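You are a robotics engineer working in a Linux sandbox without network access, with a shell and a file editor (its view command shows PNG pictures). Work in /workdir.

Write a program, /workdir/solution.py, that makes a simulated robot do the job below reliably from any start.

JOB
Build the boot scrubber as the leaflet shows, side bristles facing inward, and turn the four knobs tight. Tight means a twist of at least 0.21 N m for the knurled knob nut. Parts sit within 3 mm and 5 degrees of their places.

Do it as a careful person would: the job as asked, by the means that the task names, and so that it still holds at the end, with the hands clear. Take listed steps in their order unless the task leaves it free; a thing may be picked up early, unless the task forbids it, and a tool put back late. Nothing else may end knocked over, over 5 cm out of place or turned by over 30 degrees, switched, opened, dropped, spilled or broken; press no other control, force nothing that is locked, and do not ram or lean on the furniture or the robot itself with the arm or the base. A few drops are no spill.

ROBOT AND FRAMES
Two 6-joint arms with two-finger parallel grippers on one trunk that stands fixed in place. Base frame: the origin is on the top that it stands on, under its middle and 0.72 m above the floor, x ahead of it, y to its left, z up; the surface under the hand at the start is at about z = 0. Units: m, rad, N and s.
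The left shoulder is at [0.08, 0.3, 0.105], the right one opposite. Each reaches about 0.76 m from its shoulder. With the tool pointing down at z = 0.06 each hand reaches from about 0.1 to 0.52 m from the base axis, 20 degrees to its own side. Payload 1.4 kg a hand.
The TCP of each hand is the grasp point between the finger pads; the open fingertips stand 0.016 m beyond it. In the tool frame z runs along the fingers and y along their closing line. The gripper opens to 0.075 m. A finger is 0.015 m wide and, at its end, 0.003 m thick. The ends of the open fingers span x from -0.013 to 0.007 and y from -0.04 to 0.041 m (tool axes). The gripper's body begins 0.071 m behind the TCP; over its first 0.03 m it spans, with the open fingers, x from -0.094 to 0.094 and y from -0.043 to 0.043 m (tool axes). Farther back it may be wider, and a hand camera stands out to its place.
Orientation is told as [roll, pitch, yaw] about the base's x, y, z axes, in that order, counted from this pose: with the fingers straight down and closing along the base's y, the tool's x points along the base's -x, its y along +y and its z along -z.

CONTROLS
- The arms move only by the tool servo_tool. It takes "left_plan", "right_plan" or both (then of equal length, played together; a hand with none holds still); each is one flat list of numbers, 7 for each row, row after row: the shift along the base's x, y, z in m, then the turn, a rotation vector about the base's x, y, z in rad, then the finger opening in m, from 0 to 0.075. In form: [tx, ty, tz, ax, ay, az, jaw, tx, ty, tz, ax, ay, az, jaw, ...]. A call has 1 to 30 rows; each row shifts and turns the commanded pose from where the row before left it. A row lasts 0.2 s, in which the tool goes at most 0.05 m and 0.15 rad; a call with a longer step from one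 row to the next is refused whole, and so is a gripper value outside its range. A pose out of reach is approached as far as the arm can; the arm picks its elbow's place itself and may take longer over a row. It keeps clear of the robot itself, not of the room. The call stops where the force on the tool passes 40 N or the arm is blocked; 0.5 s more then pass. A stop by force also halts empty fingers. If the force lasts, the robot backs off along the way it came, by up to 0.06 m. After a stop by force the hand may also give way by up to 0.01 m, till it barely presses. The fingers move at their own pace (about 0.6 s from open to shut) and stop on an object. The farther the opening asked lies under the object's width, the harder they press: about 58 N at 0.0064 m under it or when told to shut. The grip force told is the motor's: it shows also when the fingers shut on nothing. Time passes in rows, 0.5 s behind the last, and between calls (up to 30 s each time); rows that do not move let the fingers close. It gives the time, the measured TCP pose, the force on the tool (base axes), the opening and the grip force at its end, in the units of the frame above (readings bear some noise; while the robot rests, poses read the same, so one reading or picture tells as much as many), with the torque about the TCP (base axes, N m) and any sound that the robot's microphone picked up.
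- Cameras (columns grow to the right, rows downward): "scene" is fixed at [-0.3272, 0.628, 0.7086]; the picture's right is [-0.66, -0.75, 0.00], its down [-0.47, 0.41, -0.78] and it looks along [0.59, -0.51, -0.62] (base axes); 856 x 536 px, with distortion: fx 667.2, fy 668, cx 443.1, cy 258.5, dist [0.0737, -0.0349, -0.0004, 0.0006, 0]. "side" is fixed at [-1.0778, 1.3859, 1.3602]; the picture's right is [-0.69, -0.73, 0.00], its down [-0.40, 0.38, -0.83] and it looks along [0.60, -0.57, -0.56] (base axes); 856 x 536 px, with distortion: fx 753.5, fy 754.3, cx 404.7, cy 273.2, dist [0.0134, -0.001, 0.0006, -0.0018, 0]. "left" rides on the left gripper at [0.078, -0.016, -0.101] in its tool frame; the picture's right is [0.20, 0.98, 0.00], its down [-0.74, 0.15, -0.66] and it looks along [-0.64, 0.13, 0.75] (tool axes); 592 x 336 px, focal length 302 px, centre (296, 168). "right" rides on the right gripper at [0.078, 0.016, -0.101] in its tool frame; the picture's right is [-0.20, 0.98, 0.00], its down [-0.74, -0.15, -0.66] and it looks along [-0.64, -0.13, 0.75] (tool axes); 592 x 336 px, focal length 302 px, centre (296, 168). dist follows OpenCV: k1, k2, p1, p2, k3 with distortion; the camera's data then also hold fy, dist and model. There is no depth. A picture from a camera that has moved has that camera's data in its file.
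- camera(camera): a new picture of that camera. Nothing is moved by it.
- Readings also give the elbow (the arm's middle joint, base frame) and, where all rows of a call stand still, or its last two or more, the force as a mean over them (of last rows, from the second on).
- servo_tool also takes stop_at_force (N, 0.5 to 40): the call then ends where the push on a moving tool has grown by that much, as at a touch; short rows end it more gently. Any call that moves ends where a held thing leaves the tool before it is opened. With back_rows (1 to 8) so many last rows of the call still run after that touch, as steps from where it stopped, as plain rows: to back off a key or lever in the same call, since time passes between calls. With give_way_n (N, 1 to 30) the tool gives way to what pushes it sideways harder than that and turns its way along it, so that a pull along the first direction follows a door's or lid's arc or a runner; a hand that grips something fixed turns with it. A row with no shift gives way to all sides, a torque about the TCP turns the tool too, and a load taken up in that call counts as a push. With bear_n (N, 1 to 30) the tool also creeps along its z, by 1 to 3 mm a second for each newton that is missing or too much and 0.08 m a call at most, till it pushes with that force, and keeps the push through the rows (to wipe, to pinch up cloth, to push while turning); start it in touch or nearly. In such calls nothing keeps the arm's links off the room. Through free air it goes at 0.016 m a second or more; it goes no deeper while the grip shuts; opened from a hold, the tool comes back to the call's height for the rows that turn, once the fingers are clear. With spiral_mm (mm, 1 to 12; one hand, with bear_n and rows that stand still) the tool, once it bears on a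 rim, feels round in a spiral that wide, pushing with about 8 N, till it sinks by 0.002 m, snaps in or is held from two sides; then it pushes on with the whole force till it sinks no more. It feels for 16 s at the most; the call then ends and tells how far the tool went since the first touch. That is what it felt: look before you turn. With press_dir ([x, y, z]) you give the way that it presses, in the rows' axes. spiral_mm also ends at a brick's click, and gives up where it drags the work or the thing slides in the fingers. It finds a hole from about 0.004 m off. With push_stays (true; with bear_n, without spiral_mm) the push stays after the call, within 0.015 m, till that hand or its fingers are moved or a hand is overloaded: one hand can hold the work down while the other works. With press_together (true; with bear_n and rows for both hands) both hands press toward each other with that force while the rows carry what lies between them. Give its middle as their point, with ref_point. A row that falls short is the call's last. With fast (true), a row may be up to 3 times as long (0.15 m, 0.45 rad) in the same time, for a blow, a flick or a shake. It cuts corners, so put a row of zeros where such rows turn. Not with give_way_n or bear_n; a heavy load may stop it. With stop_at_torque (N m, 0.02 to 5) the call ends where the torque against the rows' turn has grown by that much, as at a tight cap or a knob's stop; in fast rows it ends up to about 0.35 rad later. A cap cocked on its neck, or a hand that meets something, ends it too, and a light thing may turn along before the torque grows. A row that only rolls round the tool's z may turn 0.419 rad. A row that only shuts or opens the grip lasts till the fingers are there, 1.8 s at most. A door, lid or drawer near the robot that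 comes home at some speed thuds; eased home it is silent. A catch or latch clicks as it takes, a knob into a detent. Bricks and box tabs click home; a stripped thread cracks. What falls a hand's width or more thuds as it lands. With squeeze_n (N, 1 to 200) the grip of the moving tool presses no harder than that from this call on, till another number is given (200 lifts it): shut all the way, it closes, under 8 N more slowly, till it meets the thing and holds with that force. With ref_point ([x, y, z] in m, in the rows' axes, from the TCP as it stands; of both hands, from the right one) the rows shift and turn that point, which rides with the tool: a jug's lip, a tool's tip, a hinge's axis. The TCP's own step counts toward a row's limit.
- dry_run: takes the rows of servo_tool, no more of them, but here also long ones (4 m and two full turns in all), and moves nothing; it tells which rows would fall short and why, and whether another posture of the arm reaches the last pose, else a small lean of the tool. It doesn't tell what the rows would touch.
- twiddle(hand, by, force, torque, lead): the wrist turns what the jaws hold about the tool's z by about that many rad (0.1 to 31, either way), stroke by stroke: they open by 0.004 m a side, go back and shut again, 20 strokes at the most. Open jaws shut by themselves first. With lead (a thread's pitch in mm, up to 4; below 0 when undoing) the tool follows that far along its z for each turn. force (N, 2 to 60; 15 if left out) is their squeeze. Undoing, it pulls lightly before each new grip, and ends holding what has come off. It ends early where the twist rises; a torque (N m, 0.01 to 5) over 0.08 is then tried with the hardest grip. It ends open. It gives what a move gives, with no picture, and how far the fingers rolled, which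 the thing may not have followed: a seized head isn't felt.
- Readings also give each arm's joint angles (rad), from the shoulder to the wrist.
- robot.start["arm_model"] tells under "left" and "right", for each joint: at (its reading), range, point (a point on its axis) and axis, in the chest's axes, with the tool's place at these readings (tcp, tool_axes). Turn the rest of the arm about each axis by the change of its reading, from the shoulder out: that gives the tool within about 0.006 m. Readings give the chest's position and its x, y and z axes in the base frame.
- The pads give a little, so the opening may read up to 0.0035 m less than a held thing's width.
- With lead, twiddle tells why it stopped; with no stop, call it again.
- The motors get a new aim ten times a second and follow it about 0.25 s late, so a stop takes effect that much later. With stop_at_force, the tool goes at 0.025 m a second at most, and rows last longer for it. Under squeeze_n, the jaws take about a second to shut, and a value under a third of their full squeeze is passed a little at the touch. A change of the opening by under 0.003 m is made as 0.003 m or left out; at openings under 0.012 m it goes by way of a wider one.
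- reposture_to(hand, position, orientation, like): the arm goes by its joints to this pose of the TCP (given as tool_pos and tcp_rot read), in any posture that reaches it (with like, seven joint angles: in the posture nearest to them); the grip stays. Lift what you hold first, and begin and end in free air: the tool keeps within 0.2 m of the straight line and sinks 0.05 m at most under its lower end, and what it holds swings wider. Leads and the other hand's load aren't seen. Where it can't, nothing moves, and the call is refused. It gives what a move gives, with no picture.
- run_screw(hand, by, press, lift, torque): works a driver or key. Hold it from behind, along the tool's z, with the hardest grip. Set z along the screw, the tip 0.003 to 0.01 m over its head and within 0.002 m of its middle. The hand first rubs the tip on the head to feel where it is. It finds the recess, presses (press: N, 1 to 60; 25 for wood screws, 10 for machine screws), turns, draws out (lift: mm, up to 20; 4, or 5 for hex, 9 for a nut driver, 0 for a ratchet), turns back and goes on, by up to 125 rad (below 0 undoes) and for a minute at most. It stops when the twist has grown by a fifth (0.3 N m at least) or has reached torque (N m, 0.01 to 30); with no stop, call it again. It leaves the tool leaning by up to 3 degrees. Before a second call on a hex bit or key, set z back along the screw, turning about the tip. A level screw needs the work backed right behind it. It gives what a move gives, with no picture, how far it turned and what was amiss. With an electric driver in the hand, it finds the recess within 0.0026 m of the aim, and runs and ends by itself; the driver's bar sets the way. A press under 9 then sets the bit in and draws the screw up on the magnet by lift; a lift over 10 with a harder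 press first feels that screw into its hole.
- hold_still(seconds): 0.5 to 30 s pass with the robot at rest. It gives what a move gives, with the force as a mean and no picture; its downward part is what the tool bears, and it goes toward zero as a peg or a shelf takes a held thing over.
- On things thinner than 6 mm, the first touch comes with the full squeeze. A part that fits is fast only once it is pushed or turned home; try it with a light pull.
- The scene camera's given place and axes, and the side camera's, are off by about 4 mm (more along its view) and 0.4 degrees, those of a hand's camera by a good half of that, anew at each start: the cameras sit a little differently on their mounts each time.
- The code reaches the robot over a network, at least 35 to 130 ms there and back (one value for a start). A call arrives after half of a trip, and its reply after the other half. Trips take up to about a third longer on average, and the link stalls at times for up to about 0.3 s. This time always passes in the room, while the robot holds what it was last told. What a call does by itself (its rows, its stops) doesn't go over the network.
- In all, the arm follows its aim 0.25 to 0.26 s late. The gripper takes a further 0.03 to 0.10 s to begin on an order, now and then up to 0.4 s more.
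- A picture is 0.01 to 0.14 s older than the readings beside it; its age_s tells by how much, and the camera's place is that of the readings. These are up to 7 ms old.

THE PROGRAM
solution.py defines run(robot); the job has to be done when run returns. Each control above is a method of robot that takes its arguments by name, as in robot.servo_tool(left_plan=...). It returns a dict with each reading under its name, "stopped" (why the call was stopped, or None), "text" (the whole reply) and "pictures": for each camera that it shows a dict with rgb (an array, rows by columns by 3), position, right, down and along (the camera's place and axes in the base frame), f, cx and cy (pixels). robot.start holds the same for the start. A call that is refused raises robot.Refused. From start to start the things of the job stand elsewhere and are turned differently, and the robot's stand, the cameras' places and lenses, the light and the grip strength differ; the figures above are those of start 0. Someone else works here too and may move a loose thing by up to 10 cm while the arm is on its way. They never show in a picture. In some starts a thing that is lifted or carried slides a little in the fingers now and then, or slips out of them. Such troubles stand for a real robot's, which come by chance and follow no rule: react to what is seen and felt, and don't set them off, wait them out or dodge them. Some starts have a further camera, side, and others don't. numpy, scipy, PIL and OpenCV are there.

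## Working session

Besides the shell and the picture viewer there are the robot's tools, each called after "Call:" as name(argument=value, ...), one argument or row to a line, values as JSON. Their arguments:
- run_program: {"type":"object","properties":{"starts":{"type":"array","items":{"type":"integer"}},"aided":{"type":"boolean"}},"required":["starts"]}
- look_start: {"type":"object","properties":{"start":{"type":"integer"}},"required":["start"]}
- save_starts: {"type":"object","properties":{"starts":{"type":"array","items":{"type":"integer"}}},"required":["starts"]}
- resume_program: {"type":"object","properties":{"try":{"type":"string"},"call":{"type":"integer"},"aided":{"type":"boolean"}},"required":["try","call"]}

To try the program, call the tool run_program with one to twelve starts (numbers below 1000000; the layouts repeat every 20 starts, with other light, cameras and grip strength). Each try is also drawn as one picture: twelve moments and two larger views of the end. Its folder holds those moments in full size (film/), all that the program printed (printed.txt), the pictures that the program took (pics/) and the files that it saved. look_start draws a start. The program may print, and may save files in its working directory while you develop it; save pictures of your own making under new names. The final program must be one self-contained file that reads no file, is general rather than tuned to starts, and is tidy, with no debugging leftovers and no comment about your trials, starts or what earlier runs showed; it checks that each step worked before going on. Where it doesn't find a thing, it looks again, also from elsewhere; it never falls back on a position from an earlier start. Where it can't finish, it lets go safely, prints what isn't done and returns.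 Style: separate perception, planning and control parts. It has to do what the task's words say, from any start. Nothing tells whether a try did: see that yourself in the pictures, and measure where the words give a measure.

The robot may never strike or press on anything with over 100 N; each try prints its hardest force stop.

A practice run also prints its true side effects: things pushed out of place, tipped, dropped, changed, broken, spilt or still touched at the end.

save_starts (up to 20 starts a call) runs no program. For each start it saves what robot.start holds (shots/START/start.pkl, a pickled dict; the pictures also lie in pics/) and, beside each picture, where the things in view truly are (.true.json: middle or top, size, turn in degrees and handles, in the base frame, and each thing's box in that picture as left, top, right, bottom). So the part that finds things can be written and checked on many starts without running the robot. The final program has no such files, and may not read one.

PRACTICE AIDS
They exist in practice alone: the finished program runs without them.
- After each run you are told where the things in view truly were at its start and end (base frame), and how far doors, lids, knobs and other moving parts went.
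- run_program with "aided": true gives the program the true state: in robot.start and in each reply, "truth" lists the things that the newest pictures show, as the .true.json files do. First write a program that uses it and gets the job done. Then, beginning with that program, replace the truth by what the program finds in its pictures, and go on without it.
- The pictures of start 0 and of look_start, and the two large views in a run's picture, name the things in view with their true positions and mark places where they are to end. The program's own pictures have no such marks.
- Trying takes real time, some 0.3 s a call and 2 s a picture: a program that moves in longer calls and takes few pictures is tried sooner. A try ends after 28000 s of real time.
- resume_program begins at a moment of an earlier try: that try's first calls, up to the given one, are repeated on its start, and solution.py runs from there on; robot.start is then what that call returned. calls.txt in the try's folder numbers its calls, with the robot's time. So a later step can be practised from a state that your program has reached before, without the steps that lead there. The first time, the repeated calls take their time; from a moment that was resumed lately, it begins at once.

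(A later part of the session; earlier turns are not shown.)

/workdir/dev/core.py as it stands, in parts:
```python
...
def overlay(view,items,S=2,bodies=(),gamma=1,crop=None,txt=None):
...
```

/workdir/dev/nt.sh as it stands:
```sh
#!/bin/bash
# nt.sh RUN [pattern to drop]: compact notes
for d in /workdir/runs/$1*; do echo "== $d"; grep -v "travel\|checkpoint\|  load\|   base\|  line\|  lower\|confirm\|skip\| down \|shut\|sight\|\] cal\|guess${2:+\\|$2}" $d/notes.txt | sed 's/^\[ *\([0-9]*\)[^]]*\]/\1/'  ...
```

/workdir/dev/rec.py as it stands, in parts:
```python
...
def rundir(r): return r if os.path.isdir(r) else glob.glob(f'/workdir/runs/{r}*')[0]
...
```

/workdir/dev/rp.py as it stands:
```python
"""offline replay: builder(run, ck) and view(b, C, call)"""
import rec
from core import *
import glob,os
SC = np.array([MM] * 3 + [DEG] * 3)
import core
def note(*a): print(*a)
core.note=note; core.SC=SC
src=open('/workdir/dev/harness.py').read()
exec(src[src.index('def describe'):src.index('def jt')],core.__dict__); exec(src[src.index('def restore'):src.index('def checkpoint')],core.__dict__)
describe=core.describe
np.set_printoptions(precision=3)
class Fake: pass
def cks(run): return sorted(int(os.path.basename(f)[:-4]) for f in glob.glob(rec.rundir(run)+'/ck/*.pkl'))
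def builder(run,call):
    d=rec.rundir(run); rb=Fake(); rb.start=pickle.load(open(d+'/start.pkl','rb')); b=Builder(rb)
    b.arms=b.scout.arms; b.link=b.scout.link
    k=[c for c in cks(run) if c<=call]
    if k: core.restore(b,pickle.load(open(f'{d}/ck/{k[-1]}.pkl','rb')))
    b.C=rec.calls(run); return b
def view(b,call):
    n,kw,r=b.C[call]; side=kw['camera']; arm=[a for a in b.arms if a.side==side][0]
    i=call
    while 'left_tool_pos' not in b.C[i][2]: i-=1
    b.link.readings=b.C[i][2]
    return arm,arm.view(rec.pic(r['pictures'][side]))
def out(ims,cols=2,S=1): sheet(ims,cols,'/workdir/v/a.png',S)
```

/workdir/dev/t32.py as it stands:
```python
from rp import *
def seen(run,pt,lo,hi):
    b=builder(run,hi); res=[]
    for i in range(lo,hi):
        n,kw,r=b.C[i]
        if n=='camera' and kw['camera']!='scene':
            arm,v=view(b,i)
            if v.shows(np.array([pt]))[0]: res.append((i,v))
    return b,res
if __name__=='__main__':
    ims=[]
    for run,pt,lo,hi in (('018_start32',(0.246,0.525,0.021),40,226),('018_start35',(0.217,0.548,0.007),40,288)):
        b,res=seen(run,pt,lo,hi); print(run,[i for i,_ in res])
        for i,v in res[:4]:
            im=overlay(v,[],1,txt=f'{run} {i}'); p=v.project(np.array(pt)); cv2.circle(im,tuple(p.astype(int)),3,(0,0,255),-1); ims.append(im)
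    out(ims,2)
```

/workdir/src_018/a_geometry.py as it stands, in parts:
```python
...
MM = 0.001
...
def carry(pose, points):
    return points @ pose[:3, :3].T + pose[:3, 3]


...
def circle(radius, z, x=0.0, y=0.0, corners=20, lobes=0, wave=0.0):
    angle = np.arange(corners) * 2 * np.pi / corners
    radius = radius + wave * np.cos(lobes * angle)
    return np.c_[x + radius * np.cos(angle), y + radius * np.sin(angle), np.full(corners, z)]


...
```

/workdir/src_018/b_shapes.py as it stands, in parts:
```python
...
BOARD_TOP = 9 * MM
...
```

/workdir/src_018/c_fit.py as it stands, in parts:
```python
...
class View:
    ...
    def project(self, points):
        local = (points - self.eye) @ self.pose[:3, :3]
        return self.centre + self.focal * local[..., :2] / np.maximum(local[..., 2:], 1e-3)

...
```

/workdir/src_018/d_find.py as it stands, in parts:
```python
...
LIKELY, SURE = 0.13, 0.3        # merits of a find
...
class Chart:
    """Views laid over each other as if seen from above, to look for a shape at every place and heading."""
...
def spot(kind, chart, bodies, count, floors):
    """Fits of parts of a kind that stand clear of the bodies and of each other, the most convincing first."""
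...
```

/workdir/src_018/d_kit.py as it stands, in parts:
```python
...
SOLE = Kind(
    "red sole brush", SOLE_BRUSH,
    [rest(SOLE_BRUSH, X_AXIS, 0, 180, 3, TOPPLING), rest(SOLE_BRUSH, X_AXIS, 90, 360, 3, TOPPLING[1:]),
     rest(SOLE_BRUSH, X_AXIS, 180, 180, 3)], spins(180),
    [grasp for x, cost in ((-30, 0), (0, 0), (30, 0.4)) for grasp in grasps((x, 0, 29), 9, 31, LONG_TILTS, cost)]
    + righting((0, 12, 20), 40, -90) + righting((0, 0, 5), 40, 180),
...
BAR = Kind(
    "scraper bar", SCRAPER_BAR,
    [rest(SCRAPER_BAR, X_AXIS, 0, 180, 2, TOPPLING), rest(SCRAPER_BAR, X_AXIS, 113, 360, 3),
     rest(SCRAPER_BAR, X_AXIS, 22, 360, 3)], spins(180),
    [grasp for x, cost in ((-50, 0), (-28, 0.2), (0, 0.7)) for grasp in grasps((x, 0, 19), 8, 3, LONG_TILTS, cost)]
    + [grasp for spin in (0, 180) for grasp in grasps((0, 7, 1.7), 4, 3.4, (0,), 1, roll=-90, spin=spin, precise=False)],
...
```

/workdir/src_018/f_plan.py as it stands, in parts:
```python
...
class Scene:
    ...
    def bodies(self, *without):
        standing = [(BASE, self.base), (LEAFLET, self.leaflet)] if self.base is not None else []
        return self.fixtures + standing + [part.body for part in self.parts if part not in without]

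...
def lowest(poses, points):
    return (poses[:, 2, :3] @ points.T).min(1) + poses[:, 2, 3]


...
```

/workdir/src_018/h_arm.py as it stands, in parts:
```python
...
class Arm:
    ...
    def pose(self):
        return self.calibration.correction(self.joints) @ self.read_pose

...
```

View /workdir/v/a.png

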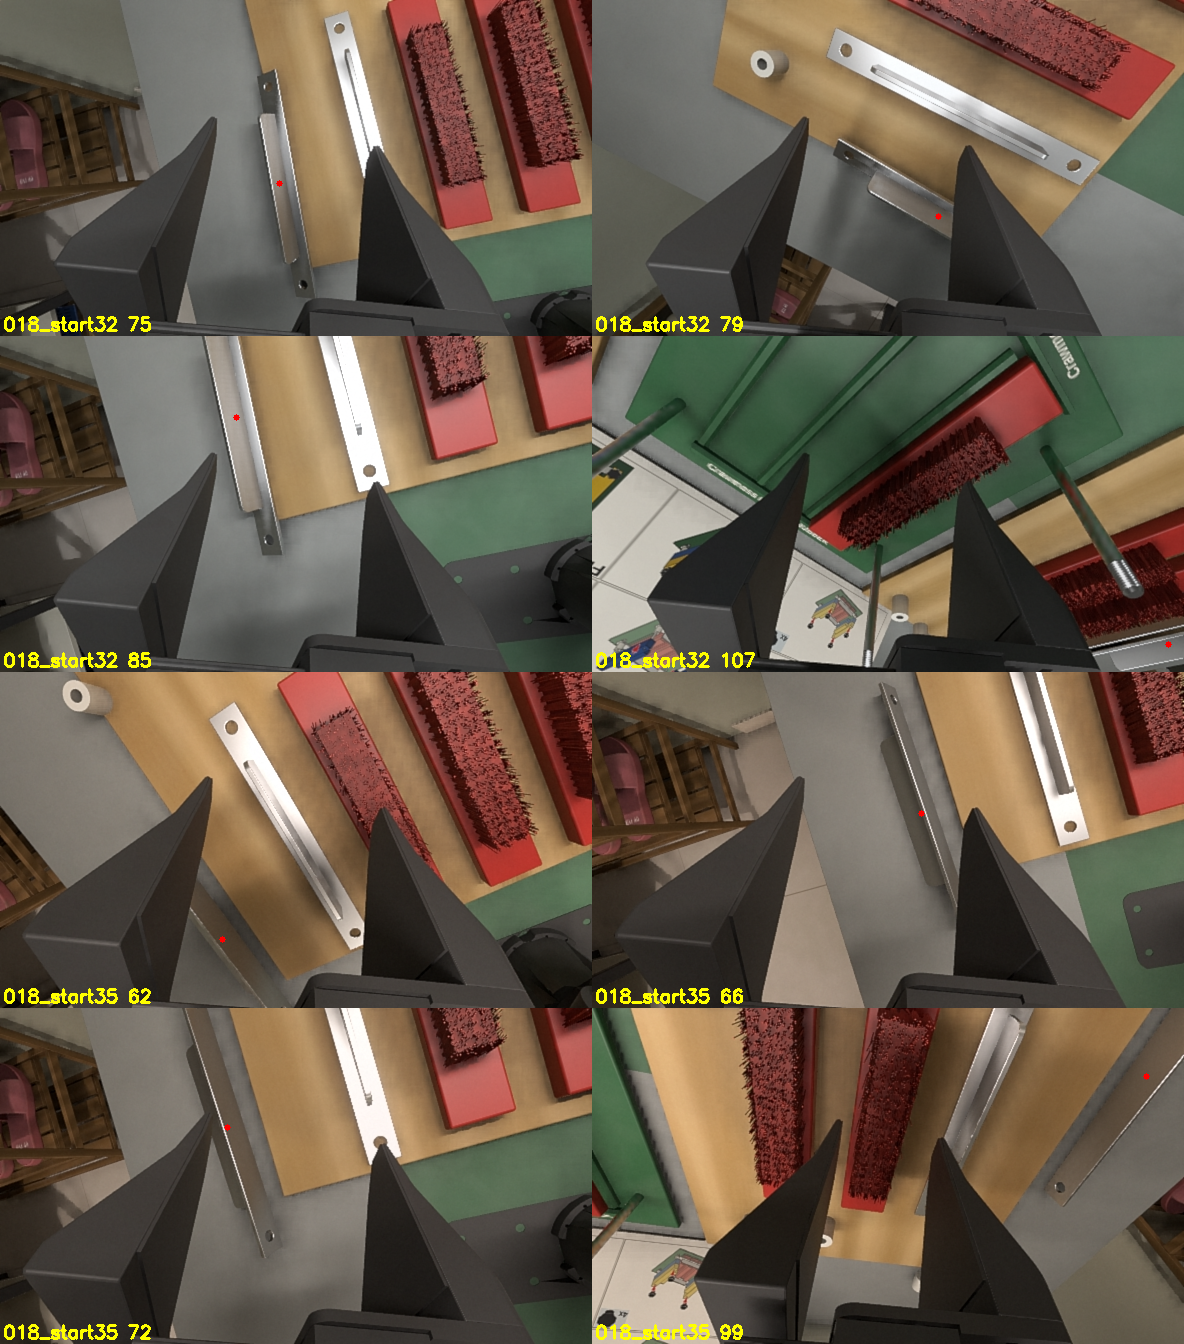

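```bash
cd /workdir/dev && cat > t33.py <<'EOF'
from rp import *
import re
def first_views(run):
    L=open(rec.rundir(run)+'/notes.txt').read().split('\n')
    lo=[int(l[1:5]) for l in L if '] base ' in l][0]; hi=[int(l[1:5]) for l in L if '] find ' in l][0]
    b=builder(run,lo); V={'left':[],'right':[]}
    for i in range(lo,hi+1):
        n,kw,r=b.C[i]
        if n=='camera': V[kw['camera']].append(view(b,i)[1])
    return b,V
def chart_of(b,V,side):
    sc=b.scout; d=[np.linalg.norm(sc.grid-a.calibration.chain.foot,axis=1) for a in sc.arms]
    mine=(d[side=='right']==np.min(d,0))&(sc.interest>0.2)&(np.min(d,0)<0.6)
    return Chart(V[side],np.array([sc.grid[mine].min(0)-0.07,sc.grid[mine].max(0)+0.07])[:,:2])
if __name__=='__main__':
  np.set_printoptions(precision=2)
  for s in sys.argv[1:]:
    b,V=first_views('018_start'+s); print(s)
    for side in V:
        ch=chart_of(b,V,side); solid=b.scene.bodies()
        for kind in (SOLE,BAR):
            fits=spot(kind,ch,solid,len(kind.seats),(0,BOARD_TOP)); solid+=[(kind.shape,f.pose) for f in fits[:len(kind.seats)] if f.merit>SURE]
        for f in fits: print(' ',side,round(f.merit,2),round(f.support,2),f.found/f.wanted,f.wanted.round(),(carry(f.pose,BAR.shape.middle)/MM).round(),round(np.degrees(np.arccos(f.pose[2,2]))))
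EOF
python t33.py 32 35 24 26
```

```text
32
  left 0.43 0.7 [0.64 0.71 0.7 ] [  88. 1177.   32.] [277. 433.  21.] 1
  left 0.27 0.57 [0.45 0.59 0.57] [101. 548. 355.] [241. 527.  20.] 22
  left 0.19 0.43 [0.23 0.45 0.4 ] [105. 903.  47.] [242. 517.  33.] 26
  left 0.14 0.32 [0.18 0.32 0.33] [ 80. 217. 812.] [276. 451.   2.] 113
  left 0.14 0.31 [0.13 0.29 0.33] [ 78. 219. 746.] [275. 416.   4.] 116
  right 0.24 0.41 [0.03 0.44 0.42] [ 48. 594. 122.] [303. -75.  26.] 30
35
  left 0.47 0.7 [0.72 0.7  0.68] [  77. 1140.   82.] [272. 432.  23.] 1
  left 0.32 0.64 [0.41 0.66 0.67] [ 58. 218. 387.] [222. 552.   8.] 110
  left 0.14 0.31 [0.09 0.23 0.33] [ 40.  45. 615.] [212. 532.  15.] 99
  right 0.25 0.45 [0.07 0.39 0.5 ] [ 55.  20. 384.] [319. -80.  16.] 111
  right 0.2 0.34 [0.05 0.36 0.33] [ 65. 713.  90.] [322. -81.  27.] 6
  right 0.18 0.39 [0.06 0.24 0.43] [ 62.  26. 623.] [ 274. -109.   30.] 101
24
  left 0.44 0.73 [0.52 0.75 0.7 ] [  93. 1260.   33.] [287. 433.  22.] 1
  left 0.26 0.59 [0.59 0.6  0.55] [110. 650. 133.] [196. 525.  26.] 9
  left 0.15 0.36 [0.14 0.36 0.39] [ 62.  23. 474.] [193. 528.  13.] 115
  left 0.14 0.36 [0.07 0.47 0.31] [ 70. 348. 480.] [373. 188.  33.] 26
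  left 0.14 0.33 [0.13 0.34 0.35] [ 89. 222. 843.] [286. 451.   3.] 114
  left 0.13 0.33 [0.1  0.31 0.35] [ 76. 203. 742.] [270. 415.   5.] 115
  right 0.35 0.61 [0.04 0.51 0.68] [ 44.  18. 435.] [314. -87.  26.] 111
  right 0.28 0.56 [0.14 0.62 0.57] [ 54. 416. 103.] [313. -80.  28.] 12
  right 0.15 0.3 [0.09 0.25 0.33] [ 50.  20. 387.] [ 207. -521.   17.] 121
26
  left 0.48 0.78 [0.74 0.78 0.77] [  89. 1152.   30.] [259. 424.  24.] 1
  left 0.39 0.64 [0.65 0.64 0.64] [ 115. 1076.   80.] [410. 487.  24.] 0
  right 0.2 0.36 [0.14 0.38 0.33] [ 56. 600.  31.] [313. -81.  33.] 7
  right 0.19 0.35 [0.09 0.38 0.33] [ 54. 478. 141.] [305. -71.  15.] 25
```

```bash
cd /workdir && for s in 24 26; do n=$(grep -n "PICK.*yellow" runs/018_start$s/notes.txt | sed -n 2p | cut -d: -f1); tail -n +$n runs/018_start$s/notes.txt | grep -v "skip\|travel\|checkp" | sed 's/^\[ *\([0-9]*\)[^]]*\]/\1/' | tr -s ' ' | cut -c1-150 | head -30; done
```

```text
427 PICK right yellow side brush [ 44.1 -125.8 17.3] yaw 23 tilt 0 grasp 17 cost 0.4 0.1
429 confirm yellow side brush 0.04 0.02 4 [-0.4 -0.5 -0.8] [-0. 0.1 -0.2]
429 SETBACK not where it was seen: yellow side brush
431 base 0.81 503 [-0.5 0.8 0.1 -0. -0.1 0.1] 1.3
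478 PICK right yellow side brush [ 215.3 -475.1 18.4] yaw -176 tilt 0 grasp 45 cost 5.7 2.3
480 confirm yellow side brush 0.94 0.9 139 [0.3 0.3 0.5] [-0.6 -0. -0. ]
482 confirm yellow side brush 0.96 0.9 157 [ 0.8 -0.7 -0.4] [ 0.2 -0. -0. ]
483 down [ 0.2 0.1 -1.3 0.2 0.1 0.1]
484 shut 53.8 52.0
486 load yellow side brush 2.0 0.87 101 [-2.6 -1.7 -0.8 -0.4 -0.8 -0.2]
486 TO False [ 298.6 -201. 9. ] 3.4
488 load yellow side brush 1.0 0.9 105 [-0.3 -0.2 0.2 -0.1 0. -0.1]
494 confirm yellow side brush 0.96 0.92 101 [ 2.6 2.7 -1. ] [ 0.2 0.2 -0.1]
494 PICK right yellow side brush [ 288.4 -203.3 25.3] yaw 112 tilt 0 grasp 18 cost 0.4 0.2
496 confirm yellow side brush 0.93 0.77 93 [-1.1 1.1 1.3] [0.7 0.3 0. ]
498 confirm yellow side brush 0.95 0.89 137 [-0.4 2.2 -0. ] [-0.5 0.2 0.1]
499 down [-0. -0.4 -0.8 -0.1 -0. 0. ]
500 shut 51.6 52.0
502 load yellow side brush 2.0 0.94 139 [-0.3 -0.4 0.2 -0. 0.2 -0.1]
502 TO True [330. -43.2 86.5] 0.2
504 load yellow side brush 1.0 0.86 133 [ 0.7 0.2 -0.2 -0. 0.3 -0. ]
504 base 0.89 121 [ 1.7 -1.1 0.3 0. -0.1 -0.1] 2.2
507 load yellow side brush 0.3 0.88 130 [-0.2 -0.2 -0.1 0. 0. 0. ]
507 base 0.88 102 [ 2.5 -1. 0.8 0.1 -0.2 -0.2] 3.1
507 line [[-0.5, -0.3, -0.7], [-0.5, -0.2, -0.7]] [-0.1 -0. 0. ]
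509 load yellow side brush 1.0 0.91 133 [-0.1 -0.1 -0. -0. -0.1 0.2]
509 base 0.82 91 [ 1.4 -0.9 1. 0.1 -0.2 -0. ] 1.6
509 peck yellow side brush [0. 0.] seen [10.6 10.3] at [ 0.1 -0. ] tool z 145.8
510 lower 1 [-0.9 -0.1 -0.8 -0.1 0. 0. ] 1.1 [ 1. -0.1 -1.1]
511 lower -2 [-0.9 0.3 -1.8 -0.3 0. 0. ] 2.0 [ 0.2 0.9 -0.5]
369 PICK left yellow side brush [ 44.4 -126.6 16.2] yaw 23 tilt 0 grasp 38 cost 0.4 0.2
371 confirm yellow side brush 0.94 0.89 104 [-0.3 -0.8 1.3] [-0.2 0.1 -0.3]
373 confirm yellow side brush 0.49 0.09 71 [ 0.9 -2.1 0.6] [-0. 0.3 0.5]
373 SETBACK not where it was seen: yellow side brush
375 base 0.77 490 [0.3 0.3 0.4 0. 0.1 0.1] 0.9
422 PICK right yellow side brush [ 246. -430.6 21.9] yaw 174 tilt 10 grasp 36 cost 4.5 1.1
424 confirm yellow side brush 0.88 0.87 184 [-1.2 0.4 0.6] [ 0.9 -0.1 0. ]
426 confirm yellow side brush 0.96 0.94 180 [ 0.6 -0.2 -0.1] [ 0.3 0. -0.1]
427 down [-0.1 -0.2 -0.7 -0.2 -0. -0.2]
428 shut 53.900000000000006 52.0
430 load yellow side brush 2.0 0.93 107 [-0.5 -2.3 0.9 -0.1 0.1 -0.3]
430 TO False [ 293. -201.7 9. ] 3.4
432 load yellow side brush 1.0 0.9 104 [-0.1 0.1 0.3 -0. -0.5 -0. ]
438 confirm yellow side brush 0.97 0.93 145 [ 3.4 -0.3 -0.4] [-0.5 0.1 -0. ]
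438 PICK right yellow side brush [ 282.4 -201.3 25.6] yaw 90 tilt 0 grasp 18 cost 0.3 0.1
440 confirm yellow side brush 0.96 0.87 96 [0.4 1. 0.6] [0.4 0.1 0. ]
442 confirm yellow side brush 0.94 0.93 129 [0.1 0.4 0.2] [-0.4 -0.2 -0.1]
443 down [-0.9 -0.2 -2.2 -0. -0.3 -0. ]
444 shut 51.49999999999999 52.0
446 load yellow side brush 2.0 0.9 141 [-2.1 0.1 -0.9 0.4 -0.1 -0. ]
446 TO True [322.3 -38.9 86.5] 0.2
448 load yellow side brush 1.0 0.92 145 [ 0.5 -0.1 -0.3 -0.1 -0.1 -0. ]
448 base 0.89 135 [ 0.5 -0.4 0.3 0. -0.1 0. ] 0.6
451 load yellow side brush 0.3 0.92 145 [-0.1 -0.1 0.1 -0. -0. 0. ]
451 base 0.87 107 [ 1.2 -1.1 0.7 0.1 -0.1 -0.1] 1.7
451 line [[-0.6, 0.8, -1.3], [-0.6, 0.9, -2.1]] [-0.2 0.3 0. ]
453 load yellow side brush 1.0 0.93 144 [ 0.1 -0.1 0. -0.2 0. 0. ]
453 base 0.85 95 [ 1.2 -0.9 0.7 0.1 -0.1 -0. ] 1.5
453 peck yellow side brush [0. 0.] seen [11.5 11.1] at [-0.3 -0.4] tool z 144.7
454 lower 0 [ 0.2 0.3 -1.3 -0.2 -0.3 -0.1] 1.1 [ 0.7 1.5 -0.6]
```

```bash
cd /workdir/dev && grep "yellow" ../runs/018_start24/notes.txt | grep "find\|skip" | cut -c1-130 | tail -6; grep "yellow" ../runs/018_start26/notes.txt | grep "find\|skip" | cut -c1-130 | tail -4; cat > t34.py <<'EOF'
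from t32 import *
ims=[]
for run,pt,lo,hi in (('018_start24',(-0.013,-0.112,0.016),428,800),('018_start26',(-0.042,-0.171,0.016),372,560)):
    b,res=seen(run,pt,lo,hi); print(run,[i for i,_ in res])
    for i,v in res[:2]:
        im=overlay(v,[],1,txt=f'{run} {i}'); p=v.project(np.array(pt)); cv2.circle(im,tuple(p.astype(int)),3,(0,0,255),-1); ims.append(im)
print(b.arms[1].calibration.chain.limits, b.arms[1].calibration.chain.foot)
out(ims,2)
EOF
python t34.py
```

```text
[  73  173.3   70] find yellow side brush 0.47 0.68 yellow side brush [ 283.7 -286.7   26.3] yaw 180 tilt 2
[  73  173.3   70] find yellow side brush 0.44 0.79 yellow side brush [ 215.3 -475.1   18.4] yaw -176 tilt 1
[ 582  989.2  214] find yellow side brush 0.17 0.37 yellow side brush [344.4 -10.8  52.3] yaw -0 tilt 91
[ 632 1108.3  254] find yellow side brush 0.36 0.99 yellow side brush [374. -23.  42.] yaw -0 tilt 0
[ 713 1310.0  331] find yellow side brush 0.36 0.99 yellow side brush [376.1 -16.5  42. ] yaw -0 tilt 0
[  74  175.1   60] find yellow side brush 0.49 0.76 yellow side brush [ 277.6 -282.7   25.8] yaw -180 tilt 1
[  74  175.1   60] find yellow side brush 0.46 0.82 yellow side brush [ 246.  -430.6   21.9] yaw 174 tilt 10
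018_start24 [429, 476, 496, 498, 502, 748]
018_start26 [373]
[[-2.583  3.019]
 [-1.536  2.059]
 [ 0.035  3.054]
 [-1.536  1.536]
 [ 0.035  3.107]
 [-2.059  2.059]] [ 0.06  -0.3    0.064]
```

View /workdir/v/a.png

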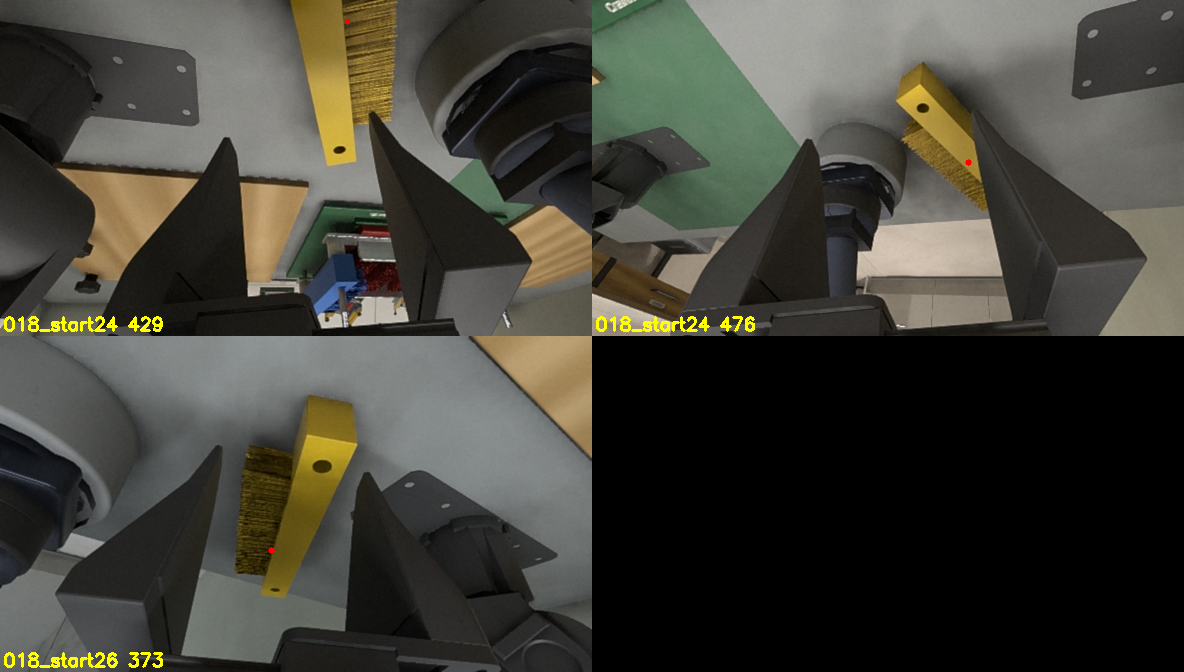

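```bash
cd /workdir && for d in runs/018_*; do echo -n "${d:14}: "; grep -A12 "PICK" $d/notes.txt | grep "PICK\|TO False" | grep -B1 "TO False" | grep -v "^--" | sed 's/^\[[^]]*\]//' | tr -s ' ' | awk '/PICK/{printf "%s-%s ", $2,$3} /TO/{sub(/ TO False /,""); printf "%s | ", $0}'; echo; done; W=140 bash dev/nt.sh 018_start21 "TEXT\|peck\|VERIFY\|turn \|\] knob\|stroke\|pull\|rise" | tail -32
```

```text
20: left-sleeve [120. -12.1 10.1] 4.8 | left-sleeve [120. -12.1 10.1] 5.3 | right-yellow [ 50.4 -137.9 0. ] 3.8 | right-knob [120. 0. 0.] 3.7 | 
21: right-yellow [ 50.4 -137.9 0. ] 3.8 | right-yellow [106. -0. 0.] 4.1 | right-knob [120. -12.3 21.6] 8.3 | 
22: right-yellow [ 50.4 -137.9 0. ] 3.8 | right-knob [120. -80. 0.] 3.8 | 
23: right-yellow [ 45. -139. 0.] 3.7 | right-knob [120. 0. 0.] 3.8 | 
24: left-sleeve [115.4 161.1 10.1] 6.0 | right-yellow [ 50.4 -137.9 0. ] 3.7 | right-yellow [ 298.6 -201. 9. ] 3.4 | 
25: right-blue [106. -0. 0.] 3.7 | right-yellow [ 45. -139. 0.] 3.6 | 
26: right-yellow [ 50.4 -137.9 0. ] 3.7 | right-yellow [ 293. -201.7 9. ] 3.4 | 
28: left-sleeve [120. -12.1 10.1] 6.0 | right-yellow [ 50.4 -137.9 0. ] 3.8 | 
30: right-yellow [ 50.4 -137.9 0. ] 3.8 | right-knob [120. 0. 0.] 3.5 | 
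32: 
35: 
36: right-yellow [ 45. -139. 0.] 3.7 | right-knob [120. 0. 0.] 4.0 | 
563 TO True [421.8 -37.5 128.4] 0.9
666 PICK right knob [ 447.4 -145.6 23.4] yaw 45 tilt 0 grasp 8 cost 2.3 0.5
674 TO True [251. 161.9 128.4] 1.8
804 PICK right knob [ 457.2 -456.6 19.5] yaw 44 tilt 0 grasp 4 cost 4.1 0.3
806 SETBACK not where it was seen: knob
814 find knob 0.16 0.66 knob [ 467.9 -457.6 16.8] yaw -140 tilt 179
814 PICK right knob [ 467.9 -457.6 16.8] yaw -140 tilt 180 grasp 28 cost 8.4 1.1
819 SETBACK the fingers didn't get round the knob
822 PICK right knob [ 467.5 -458.2 16.9] yaw -95 tilt 180 grasp 28 cost 9.4 1.1
827 SETBACK the fingers didn't get round the knob
835 find knob 0.14 0.57 knob [ 467.8 -458.4 15.5] yaw -138 tilt 178
835 PICK right knob [ 467.8 -458.4 15.5] yaw -138 tilt 180 grasp 29 cost 9.3 1.1
843 TO False [120. -12.3 21.6] 8.3
863 find knob 0.16 0.38 knob [117.4 -0.6 10.2] yaw 1 tilt 1
863 PICK left knob [117.4 -0.6 10.2] yaw 1 tilt 0 grasp 6 cost 1.0 0.3
865 SETBACK not where it was seen: knob
946 find knob 0.2 0.49 knob [126.8 -10.3 25. ] yaw 0 tilt 0
947 PICK left knob [126.8 -10.3 25. ] yaw 0 tilt 0 grasp 6 cost 1.3 0.1
949 SETBACK not where it was seen: knob
997 find knob 0.22 0.42 knob [105. -16.6 39.7] yaw 9 tilt 2
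997 PICK left knob [105. -16.6 39.7] yaw 9 tilt 0 grasp 7 cost 1.3 0.3
1000 SETBACK not where it was seen: knob
1084 find knob 0.15 0.41 knob [136.1 16.7 38.1] yaw 18 tilt 4
1085 PICK left knob [136.1 16.7 38.1] yaw 18 tilt 0 grasp 8 cost 1.7 0.4
1087 SETBACK not where it was seen: knob
1102 find knob 0.14 0.83 knob [476.1 -28.9 14.4] yaw -22 tilt 91
1102 SETBACK no way was found to take a knob to its seat
1118 find knob 0.21 0.99 knob [482.5 37.6 21.8] yaw 30 tilt 1
1119 PICK right knob [482.5 37.6 21.8] yaw 30 tilt 0 grasp 19 cost 6.4 2.5
1121 SETBACK not where it was seen: knob
1202 FAILURE no further knob was found
1203 END
```

```bash
cd /workdir/dev && awk -F'[][ ]+' '$2>=804 && $2<=866' ../runs/018_start21/notes.txt | grep -v "travel\|checkp" | sed 's/^\[ *\([0-9]*\)[^]]*\]/\1/' | tr -s ' ' | cut -c1-130; cat > t35.py <<'EOF'
from rp import *
run=sys.argv[1]; b=builder(run,int(sys.argv[2])); ims=[]
for i in map(int,sys.argv[2:]):
    while b.C[i][0]!='camera': i+=1
    ims.append(overlay(view(b,i)[1],[],1,gamma=0.75,txt=i))
out(ims,2)
EOF
python t35.py 018_start21 818 841 845 850 865 949
```

```text
804 PICK right knob [ 457.2 -456.6 19.5] yaw 44 tilt 0 grasp 4 cost 4.1 0.3
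806 confirm knob 0.38 0.38 17 [ 1.1 -1.7 0.2] [0. 0. 0.]
806 SETBACK not where it was seen: knob
808 base 0.7 255 [-0.7 0.7 -0.3 -0. 0. 0.1] 1.1
814 find knob 0.16 0.66 knob [ 467.9 -457.6 16.8] yaw -140 tilt 179
814 PICK right knob [ 467.9 -457.6 16.8] yaw -140 tilt 180 grasp 28 cost 8.4 1.1
816 confirm knob 0.59 0.55 28 [-0.7 -1. -0.1] [ 0. -0. -0.]
818 confirm knob 0.61 0.6 33 [0.2 0.4 0.3] [-0. -0. -0.]
819 down [ 4.7 -0. -4.1 -0. 0.1 0.2]
819 SETBACK the fingers didn't get round the knob
819 rise right 24.0
822 base 0.7 253 [-0.7 0.8 -0.3 -0. 0. 0.1] 1.3
822 PICK right knob [ 467.5 -458.2 16.9] yaw -95 tilt 180 grasp 28 cost 9.4 1.1
824 confirm knob 0.58 0.56 27 [-0.2 -0.5 -0.3] [-0. -0. -0.]
826 confirm knob 0.62 0.61 34 [0.2 0.4 0.2] [-0. -0. -0.]
827 down [ 5.5 -1.8 -4. 0.1 0.2 -0.1]
827 SETBACK the fingers didn't get round the knob
829 base 0.8 362 [-0.4 -0.2 0.2 0.1 0.2 -0. ] 0.4
835 find knob 0.14 0.57 knob [ 467.8 -458.4 15.5] yaw -138 tilt 178
835 PICK right knob [ 467.8 -458.4 15.5] yaw -138 tilt 180 grasp 29 cost 9.3 1.1
837 confirm knob 0.58 0.57 29 [0.3 1.3 0.4] [0. 0. 0.]
839 confirm knob 0.59 0.6 32 [ 0.3 -0. 0.9] [0. 0. 0.]
840 down [ 0.6 -0.2 -1.1 0.4 0.1 0. ]
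841 shut 16.6 18.0
843 load knob 2.0 0.62 26 [ 0.8 0. -1.4 -0.1 -0.1 -0.1]
843 TO False [120. -12.3 21.6] 8.3
845 load knob 1.0 0.72 30 [ 0.1 0.3 0.4 -0. 0. -0. ]
863 find knob 0.16 0.38 knob [117.4 -0.6 10.2] yaw 1 tilt 1
863 PICK left knob [117.4 -0.6 10.2] yaw 1 tilt 0 grasp 6 cost 1.0 0.3
865 confirm knob 0.49 0.43 16 [ 0.3 -1. 0.5] [-0. -0. -0.]
865 SETBACK not where it was seen: knob
```

View /workdir/v/a.png

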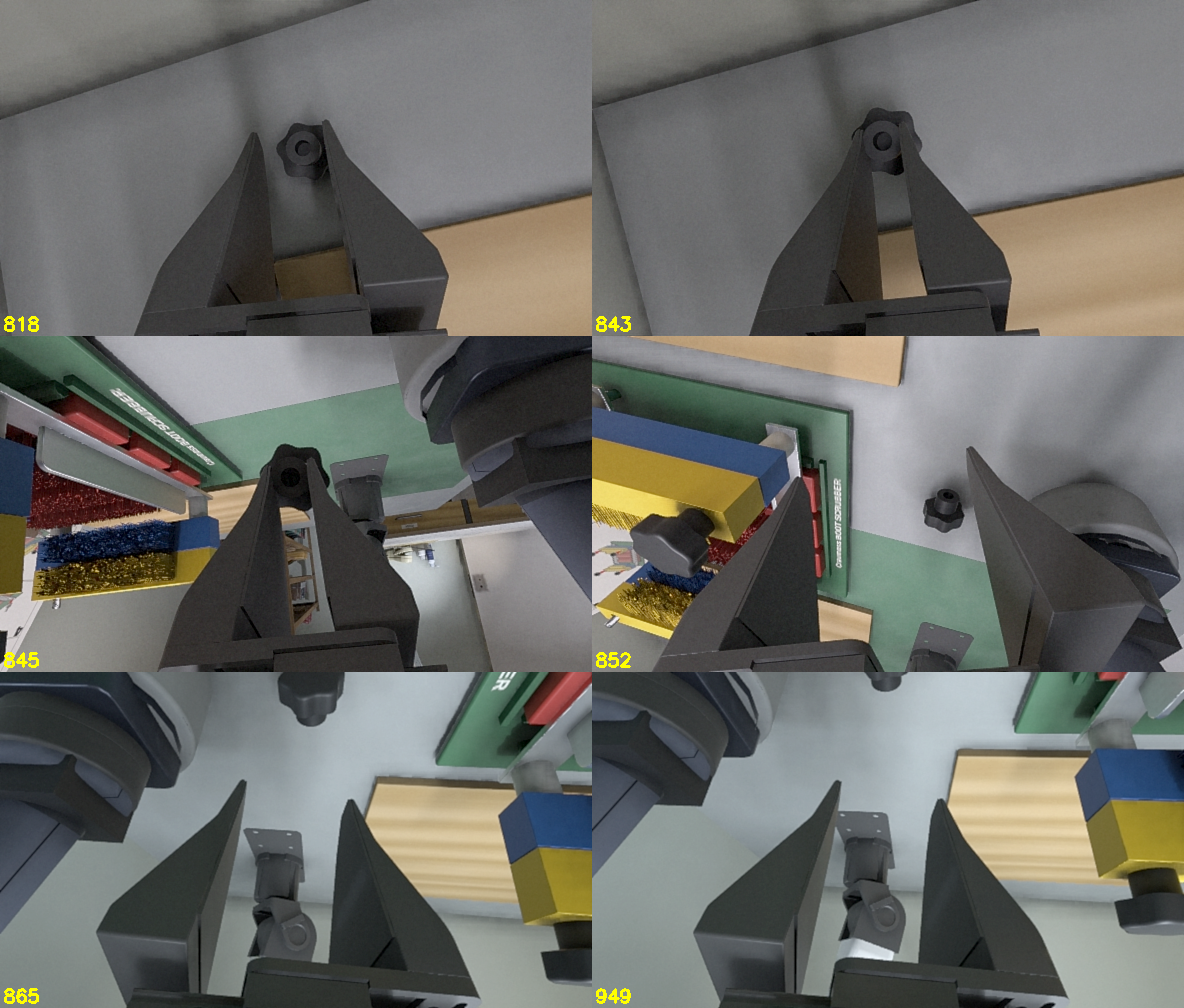

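```bash
cd /workdir/dev && sed -n 75,219p ../src/a_geometry.py; cat > t36.py <<'EOF'
from rp import *
np.set_printoptions(precision=2)
b=builder('018_start21',820)
for i in (817,819,825,827,838,840,841,846,847,848,849,850):
    n,kw,r=b.C[i]
    if n=='camera': continue
    b.link.readings=r; a=b.arms[1]
    print(i,r['right_wrist_force'],r['right_wrist_torque'],a.pose[:3,3]/MM,'z',a.pose[:3,2],'x',a.pose[:3,0],round(a.opening/MM,1), 'low',lowest(a.pose[None],a.reach.corners)/MM)
EOF
python t36.py
```

```text
def from_twist(twist):
    return frame(twist[:3], rotation(twist[3:]))


def to_twist(pose):
    return np.r_[pose[:3, 3], rotation_vector(pose[:3, :3])]


def adjoint(pose):
    """Takes twists from the frame of `pose` into the frame that it is given in."""
    axes = pose[:3, :3]
    return np.block([[axes, np.cross(pose[:3, 3], axes.T).T], [np.zeros((3, 3)), axes]])


def blend(start, end, share):
    step = rotation(share * rotation_vector(end[:3, :3] @ start[:3, :3].T))
    return frame(start[:3, 3] + share * (end[:3, 3] - start[:3, 3]), step @ start[:3, :3])


def gap(a, b):
    """Distance and angle between two poses."""
    twist = to_twist(inverse(a) @ b)
    return np.linalg.norm(twist[:3]), np.linalg.norm(twist[3:])


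def heading(pose):
    return np.arctan2(pose[1, 0], pose[0, 0])


def spread(shifts, turns):
    """Covariance of a twist from its standard deviations in mm and degrees."""
    return np.diag(np.r_[np.broadcast_to(shifts, 3) * MM, np.broadcast_to(turns, 3) * DEG] ** 2)


def spread_about(centre, pose, shifts, turns):
    """The same for a thing at `pose`, with the deviations given about and along the frame `centre`."""
    change = adjoint(inverse(pose) @ centre)
    return change @ spread(shifts, turns) @ change.T


def rectangle(x0, x1, y0, y1, z):
    return np.array([[x0, y0, z], [x1, y0, z], [x1, y1, z], [x0, y1, z]], float)


def circle(radius, z, x=0.0, y=0.0, corners=20, lobes=0, wave=0.0):
    angle = np.arange(corners) * 2 * np.pi / corners
    radius = radius + wave * np.cos(lobes * angle)
    return np.c_[x + radius * np.cos(angle), y + radius * np.sin(angle), np.full(corners, z)]


class Solid:
    """The body between two level outlines (mm, anticlockwise), with points along its edges.

    `look` tells how the edges show in pictures: "plain" ones in any way, those of a
    "dark" solid or a "bore" darker inside, those of a "relief" only as shaded flanks,
    and "blurred" ones not at all. A "bore" or an "opening" is a hole. Holes, and solids
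    that aren't convex, are not `filled`: they have edges but no body.
    """

    def __init__(self, bottom, top, look="plain", spacing=3.0, filled=True):
        bottom, top = bottom * MM, top * MM
        hollow = look in ("bore", "opening")
        self.look, self.filled = look, filled and not hollow
        next_bottom, next_top = np.roll(bottom, -1, 0), np.roll(top, -1, 0)
        flanks = unit(np.cross(next_bottom - top, next_top - bottom))
        normals = np.vstack([flanks, -UP, UP])
        anchors = np.vstack([(bottom + next_top) / 2, bottom[0], top[0]])
        self.planes = np.c_[normals, -(normals * anchors).sum(1)]
        self.corners = np.vstack([bottom, top])
        edges = []
        for i, flank in enumerate(flanks):
            edges += [(bottom[i], next_bottom[i], -UP, flank), (top[i], next_top[i], UP, flank)]
            if not hollow:
                edges.append((bottom[i], top[i], flanks[i - 1], flank))
        rows = []
        for start, end, face, flank in edges:
            length = np.linalg.norm(end - start)
            count = int(np.ceil(length / (spacing * MM)))
            for share in (np.arange(count) + 0.5) / count:
                point = start + share * (end - start)
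                along = (end - start) / count
                inward = unit(np.cross(flank, along))
                inward *= np.sign(inward @ (self.corners.mean(0) - point))
                rows.append((point, along, face, flank, -flank if hollow else inward))
        self.points, self.steps, self.faces, self.flanks, self.inward = np.array(rows).transpose(1, 0, 2)

    def skin(self, spacing):
        """Points all over the surface."""
        def between(a, b):
            return np.linspace(a, b, int(np.linalg.norm(b - a, axis=-1).max() / spacing) + 2)

        rims = np.stack(np.split(self.corners, 2), 1)
        bottom, top = np.concatenate([between(a, b) for a, b in zip(rims, np.roll(rims, -1, 0))]).transpose(1, 0, 2)
        sheets = between(bottom, top), between(bottom, bottom.mean(0)), between(top, top.mean(0))
        points = np.vstack([self.corners, *np.concatenate(sheets)])
        return points[np.unique(np.round(points / spacing), axis=0, return_index=True)[1]]


def block(x0, x1, y0, y1, z0, z1, **options):
    return Solid(rectangle(x0, x1, y0, y1, z0), rectangle(x0, x1, y0, y1, z1), **options)


def drum(radius, z0, z1, x=0.0, y=0.0, corners=20, **options):
    return Solid(circle(radius, z0, x, y, corners), circle(radius, z1, x, y, corners), **options)


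class Shape:
    """A rigid thing made of solids. The colour of a `vivid` one shows right up to its edges."""

    def __init__(self, *solids, colour=None, vivid=False):
        self.solids, self.colour, self.vivid = solids, colour, vivid
        self.bodies = [solid for solid in solids if solid.filled]
        self.planes = np.vstack([solid.planes for solid in self.bodies])
        self.firsts = np.cumsum([0] + [len(solid.planes) for solid in self.bodies[:-1]])
        self.corners = np.vstack([solid.corners for solid in self.bodies])
        self.box = np.array(list(itertools.product(*zip(self.corners.min(0), self.corners.max(0)))))
        self.middle = self.box.mean(0)
        shown = [solid for solid in solids if solid.look != "blurred"]
        for name in ("points", "steps", "faces", "flanks", "inward"):
            setattr(self, name, np.vstack([getattr(solid, name) for solid in shown]))
        self.looks = np.concatenate([[solid.look] * len(solid.points) for solid in shown])

    @cached_property
    def skin(self):
        return np.vstack([self.corners, *[solid.skin(7 * MM) for solid in self.bodies]])

    def distance(self, points):
        """How far points in the shape's frame are outside it (never overrated)."""
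        heights = points @ self.planes[:, :3].T + self.planes[:, 3]
        return np.maximum.reduceat(heights, self.firsts, axis=1).min(1)

    def hides(self, eye, points):
        """Which points the shape hides from the eye; both are in the shape's frame."""
        rays = points - eye
        lengths = np.linalg.norm(rays, axis=1, keepdims=True)
        slopes = (rays / lengths) @ self.planes[:, :3].T
        slopes[np.abs(slopes) < 1e-9] = 1e-9
        hits = -(self.planes[:, :3] @ eye + self.planes[:, 3]) / slopes
        enter = np.maximum.reduceat(np.where(slopes < 0, hits, -1e9), self.firsts, axis=1)
        leave = np.minimum.reduceat(np.where(slopes > 0, hits, 1e9), self.firsts, axis=1)
        return ((leave - enter > 0.3 * MM) & (enter < lengths - 1.5 * MM) & (leave > 0)).any(1)


817 [0.5, 0.2, 1.5] [0.04, -0.03, 0.0] [ 470.31 -451.13   60.54] z [-0.06 -0.7  -0.71] x [-0.07 -0.7   0.71] 29.5 low [42.59]
819 [0.8, 0.9, 4.6] [0.62, 0.08, -0.06] [ 468.15 -450.87   39.21] z [-0.06 -0.7  -0.71] x [-0.07 -0.7   0.71] 29.5 low [21.28]
825 [-0.8, -0.7, 0.7] [0.01, -0.01, -0.05] [ 469.56 -451.87   58.52] z [-0.06 -0.7  -0.71] x [-0.07 -0.71  0.7 ] 30.2 low [41.02]
827 [1.7, 0.7, 3.9] [0.52, 0.05, -0.07] [ 469.86 -451.79   39.59] z [-0.06 -0.71 -0.7 ] x [-0.06 -0.7   0.71] 30.2 low [21.46]
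838 [5.8, 0.5, -1.0] [-0.03, -0.04, -0.05] [ 470.85 -450.44   56.68] z [-0.03 -0.62 -0.79] x [-0.04 -0.79  0.62] 29.9 low [52.88]
840 [0.0, -0.2, 0.6] [-0.02, 0.02, 0.02] [ 469.02 -450.16   35.05] z [-0.03 -0.62 -0.79] x [-0.05 -0.79  0.62] 29.9 low [31.19]
841 [-2.1, -0.8, 0.9] [-0.03, -0.02, 0.01] [ 468.93 -450.46   34.71] z [-0.04 -0.61 -0.79] x [-0.04 -0.79  0.61] 16.6 low [31.12]
846 [-0.8, 0.3, 1.6] [-0.03, 0.03, -0.01] [120.78 -15.93  39.83] z [ 0.01  0.6  -0.8 ] x [-0.  -0.8 -0.6] 16.2 low [54.84]
847 [-0.1, 2.2, 1.4] [0.0, -0.01, 0.03] [120.1  -14.47  37.85] z [ 0.   0.6 -0.8] x [ 0.  -0.8 -0.6] 16.2 low [52.38]
848 [-1.1, -3.0, 4.7] [-0.02, -0.03, -0.05] [120.82 -14.58  32.22] z [ 0.   0.6 -0.8] x [-0.  -0.8 -0.6] 16.2 low [46.36]
849 [0.0, 0.3, 1.1] [-0.12, 0.02, -0.02] [120.4  -15.84  27.37] z [-0.01  0.59 -0.81] x [-0.01 -0.81 -0.59] 26.3 low [43.85]
850 [-0.2, 0.0, -1.2] [0.04, 0.01, 0.0] [122.85 -14.8   84.77] z [-0.   0.6 -0.8] x [-0.  -0.8 -0.6] 26.3 low [99.64]
```

```bash
cd /workdir && n=$(grep -n "PICK.*knob" runs/018_start28/notes.txt | sed -n 2p | cut -d: -f1); tail -n +$n runs/018_start28/notes.txt | grep -v "skip\|checkp\|load\| line\|confirm\|down\|shut\|TEXT..'stopped" | sed 's/^\[ *\([0-9]*\)[^]]*\]/\1/' | tr -s ' ' | cut -c1-140 | tail -75
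```

```text
784 rise left 12.00000000000001
785 travel left [280.2 400.4 271.8] 15
786 PICK right knob [ 477. -321.3 25.2] yaw 45 tilt 0 grasp 7 cost 3.1 1.7
786 travel right [ 472.9 -321.3 108.1] 13
794 TO True [401.8 -46. 128.4] 0.9
794 travel right [402.8 -50.4 181. ] 13
796 base 0.76 196 [-3.3 3.8 2.2 0.3 0. 0.5] 5.9
797 SETBACK the base isn't where it was
798 travel right [ 272.4 -211.3 93.3] 15
805 travel right [378.3 -13.6 191.1] 33
807 base 0.86 315 [-1.1 2.3 0.5 0. -0.1 0.2] 3.0
807 travel right [273.2 97.7 212.6] 6
809 base 0.81 349 [-1.3 -0.6 0.6 0.1 0.1 0.1] 1.6
809 travel right [279.6 145.3 262.6] 9
811 base 0.77 316 [-0.8 -0.8 0.3 0. 0. -0. ] 1.2
811 BASE NOW [315.3 56.3 0. ] -0.11123117489537518
811 PICK right knob [ 271.1 -207.3 23.8] yaw 90 tilt 0 grasp 6 cost 2.1 0.1
811 travel right [ 271. -210.2 107.4] 36
819 TO True [400.1 -43.9 128.4] 0.5
819 travel right [399.7 -47.6 182.3] 16
821 base 0.9 274 [-0.4 1.8 1.5 0.1 -0. 0.1] 2.0
824 base 0.89 245 [-0.4 1.8 1.7 0.2 -0.1 0.1] 2.0
826 base 0.88 245 [-0.3 1.6 1.8 0.1 -0.1 0.1] 1.8
828 base 0.87 251 [-0. 1.4 1.7 0.1 -0.1 0.1] 1.5
831 base 0.88 219 [ 0.2 1.3 1.9 0.2 -0.1 0.1] 1.2
831 peck knob [0. 0.] seen [3.4] at [-0.3 0.2] tool z 152.7
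833 pull -2.9829175023452503 [-1.8 -4.7 -7.7] 30.9
837 stroke right [400.1 -43.9 125.2] 6 -247 142
837 travel right [401.3 -46.6 169.5] 31
839 base 0.77 283 [-2.7 -0.9 1.6 -0.1 0.3 0. ] 2.5
839 knob 0.61 35 counted 125.2 miss [-0.1 -0.3 -0. ]
842 SETBACK the fingers didn't get hold of the knob
842 rise right 16.000000000000014
843 SETBACK in recovery the right arm was stopped: out of reach
843 rise right 12.00000000000001
844 SETBACK in recovery the right arm was stopped: out of reach
844 rise right 12.00000000000001
845 SETBACK in recovery the right arm was stopped: out of reach
845 rise right 12.00000000000001
846 WATCHDOG setbacks SETBACK in recovery the right arm was stopped: out of reach
846 CRASH Traceback (most recent call last):
 step[0](step[1])
 ~~~~~~~^^^^^^^^^
 self.turner.screw(knob, self.excess(knob), 1.0)
 ~~~~~~~~~~~~~~~~~^^^^^^^^^^^^^^^^^^^^^^^^^^^^^^
 raise Setback("the fingers didn't get hold of the knob")
<run_path>.Setback: the fingers didn't get hold of the knob

During handling of the above exception, another exception occurred:

Traceback (most recent call last):
<run_path>.Setback: the right arm was stopped: out of reach

During handling of the above exception, another exception occurred:

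Traceback (most recent call last):
SystemExit
```

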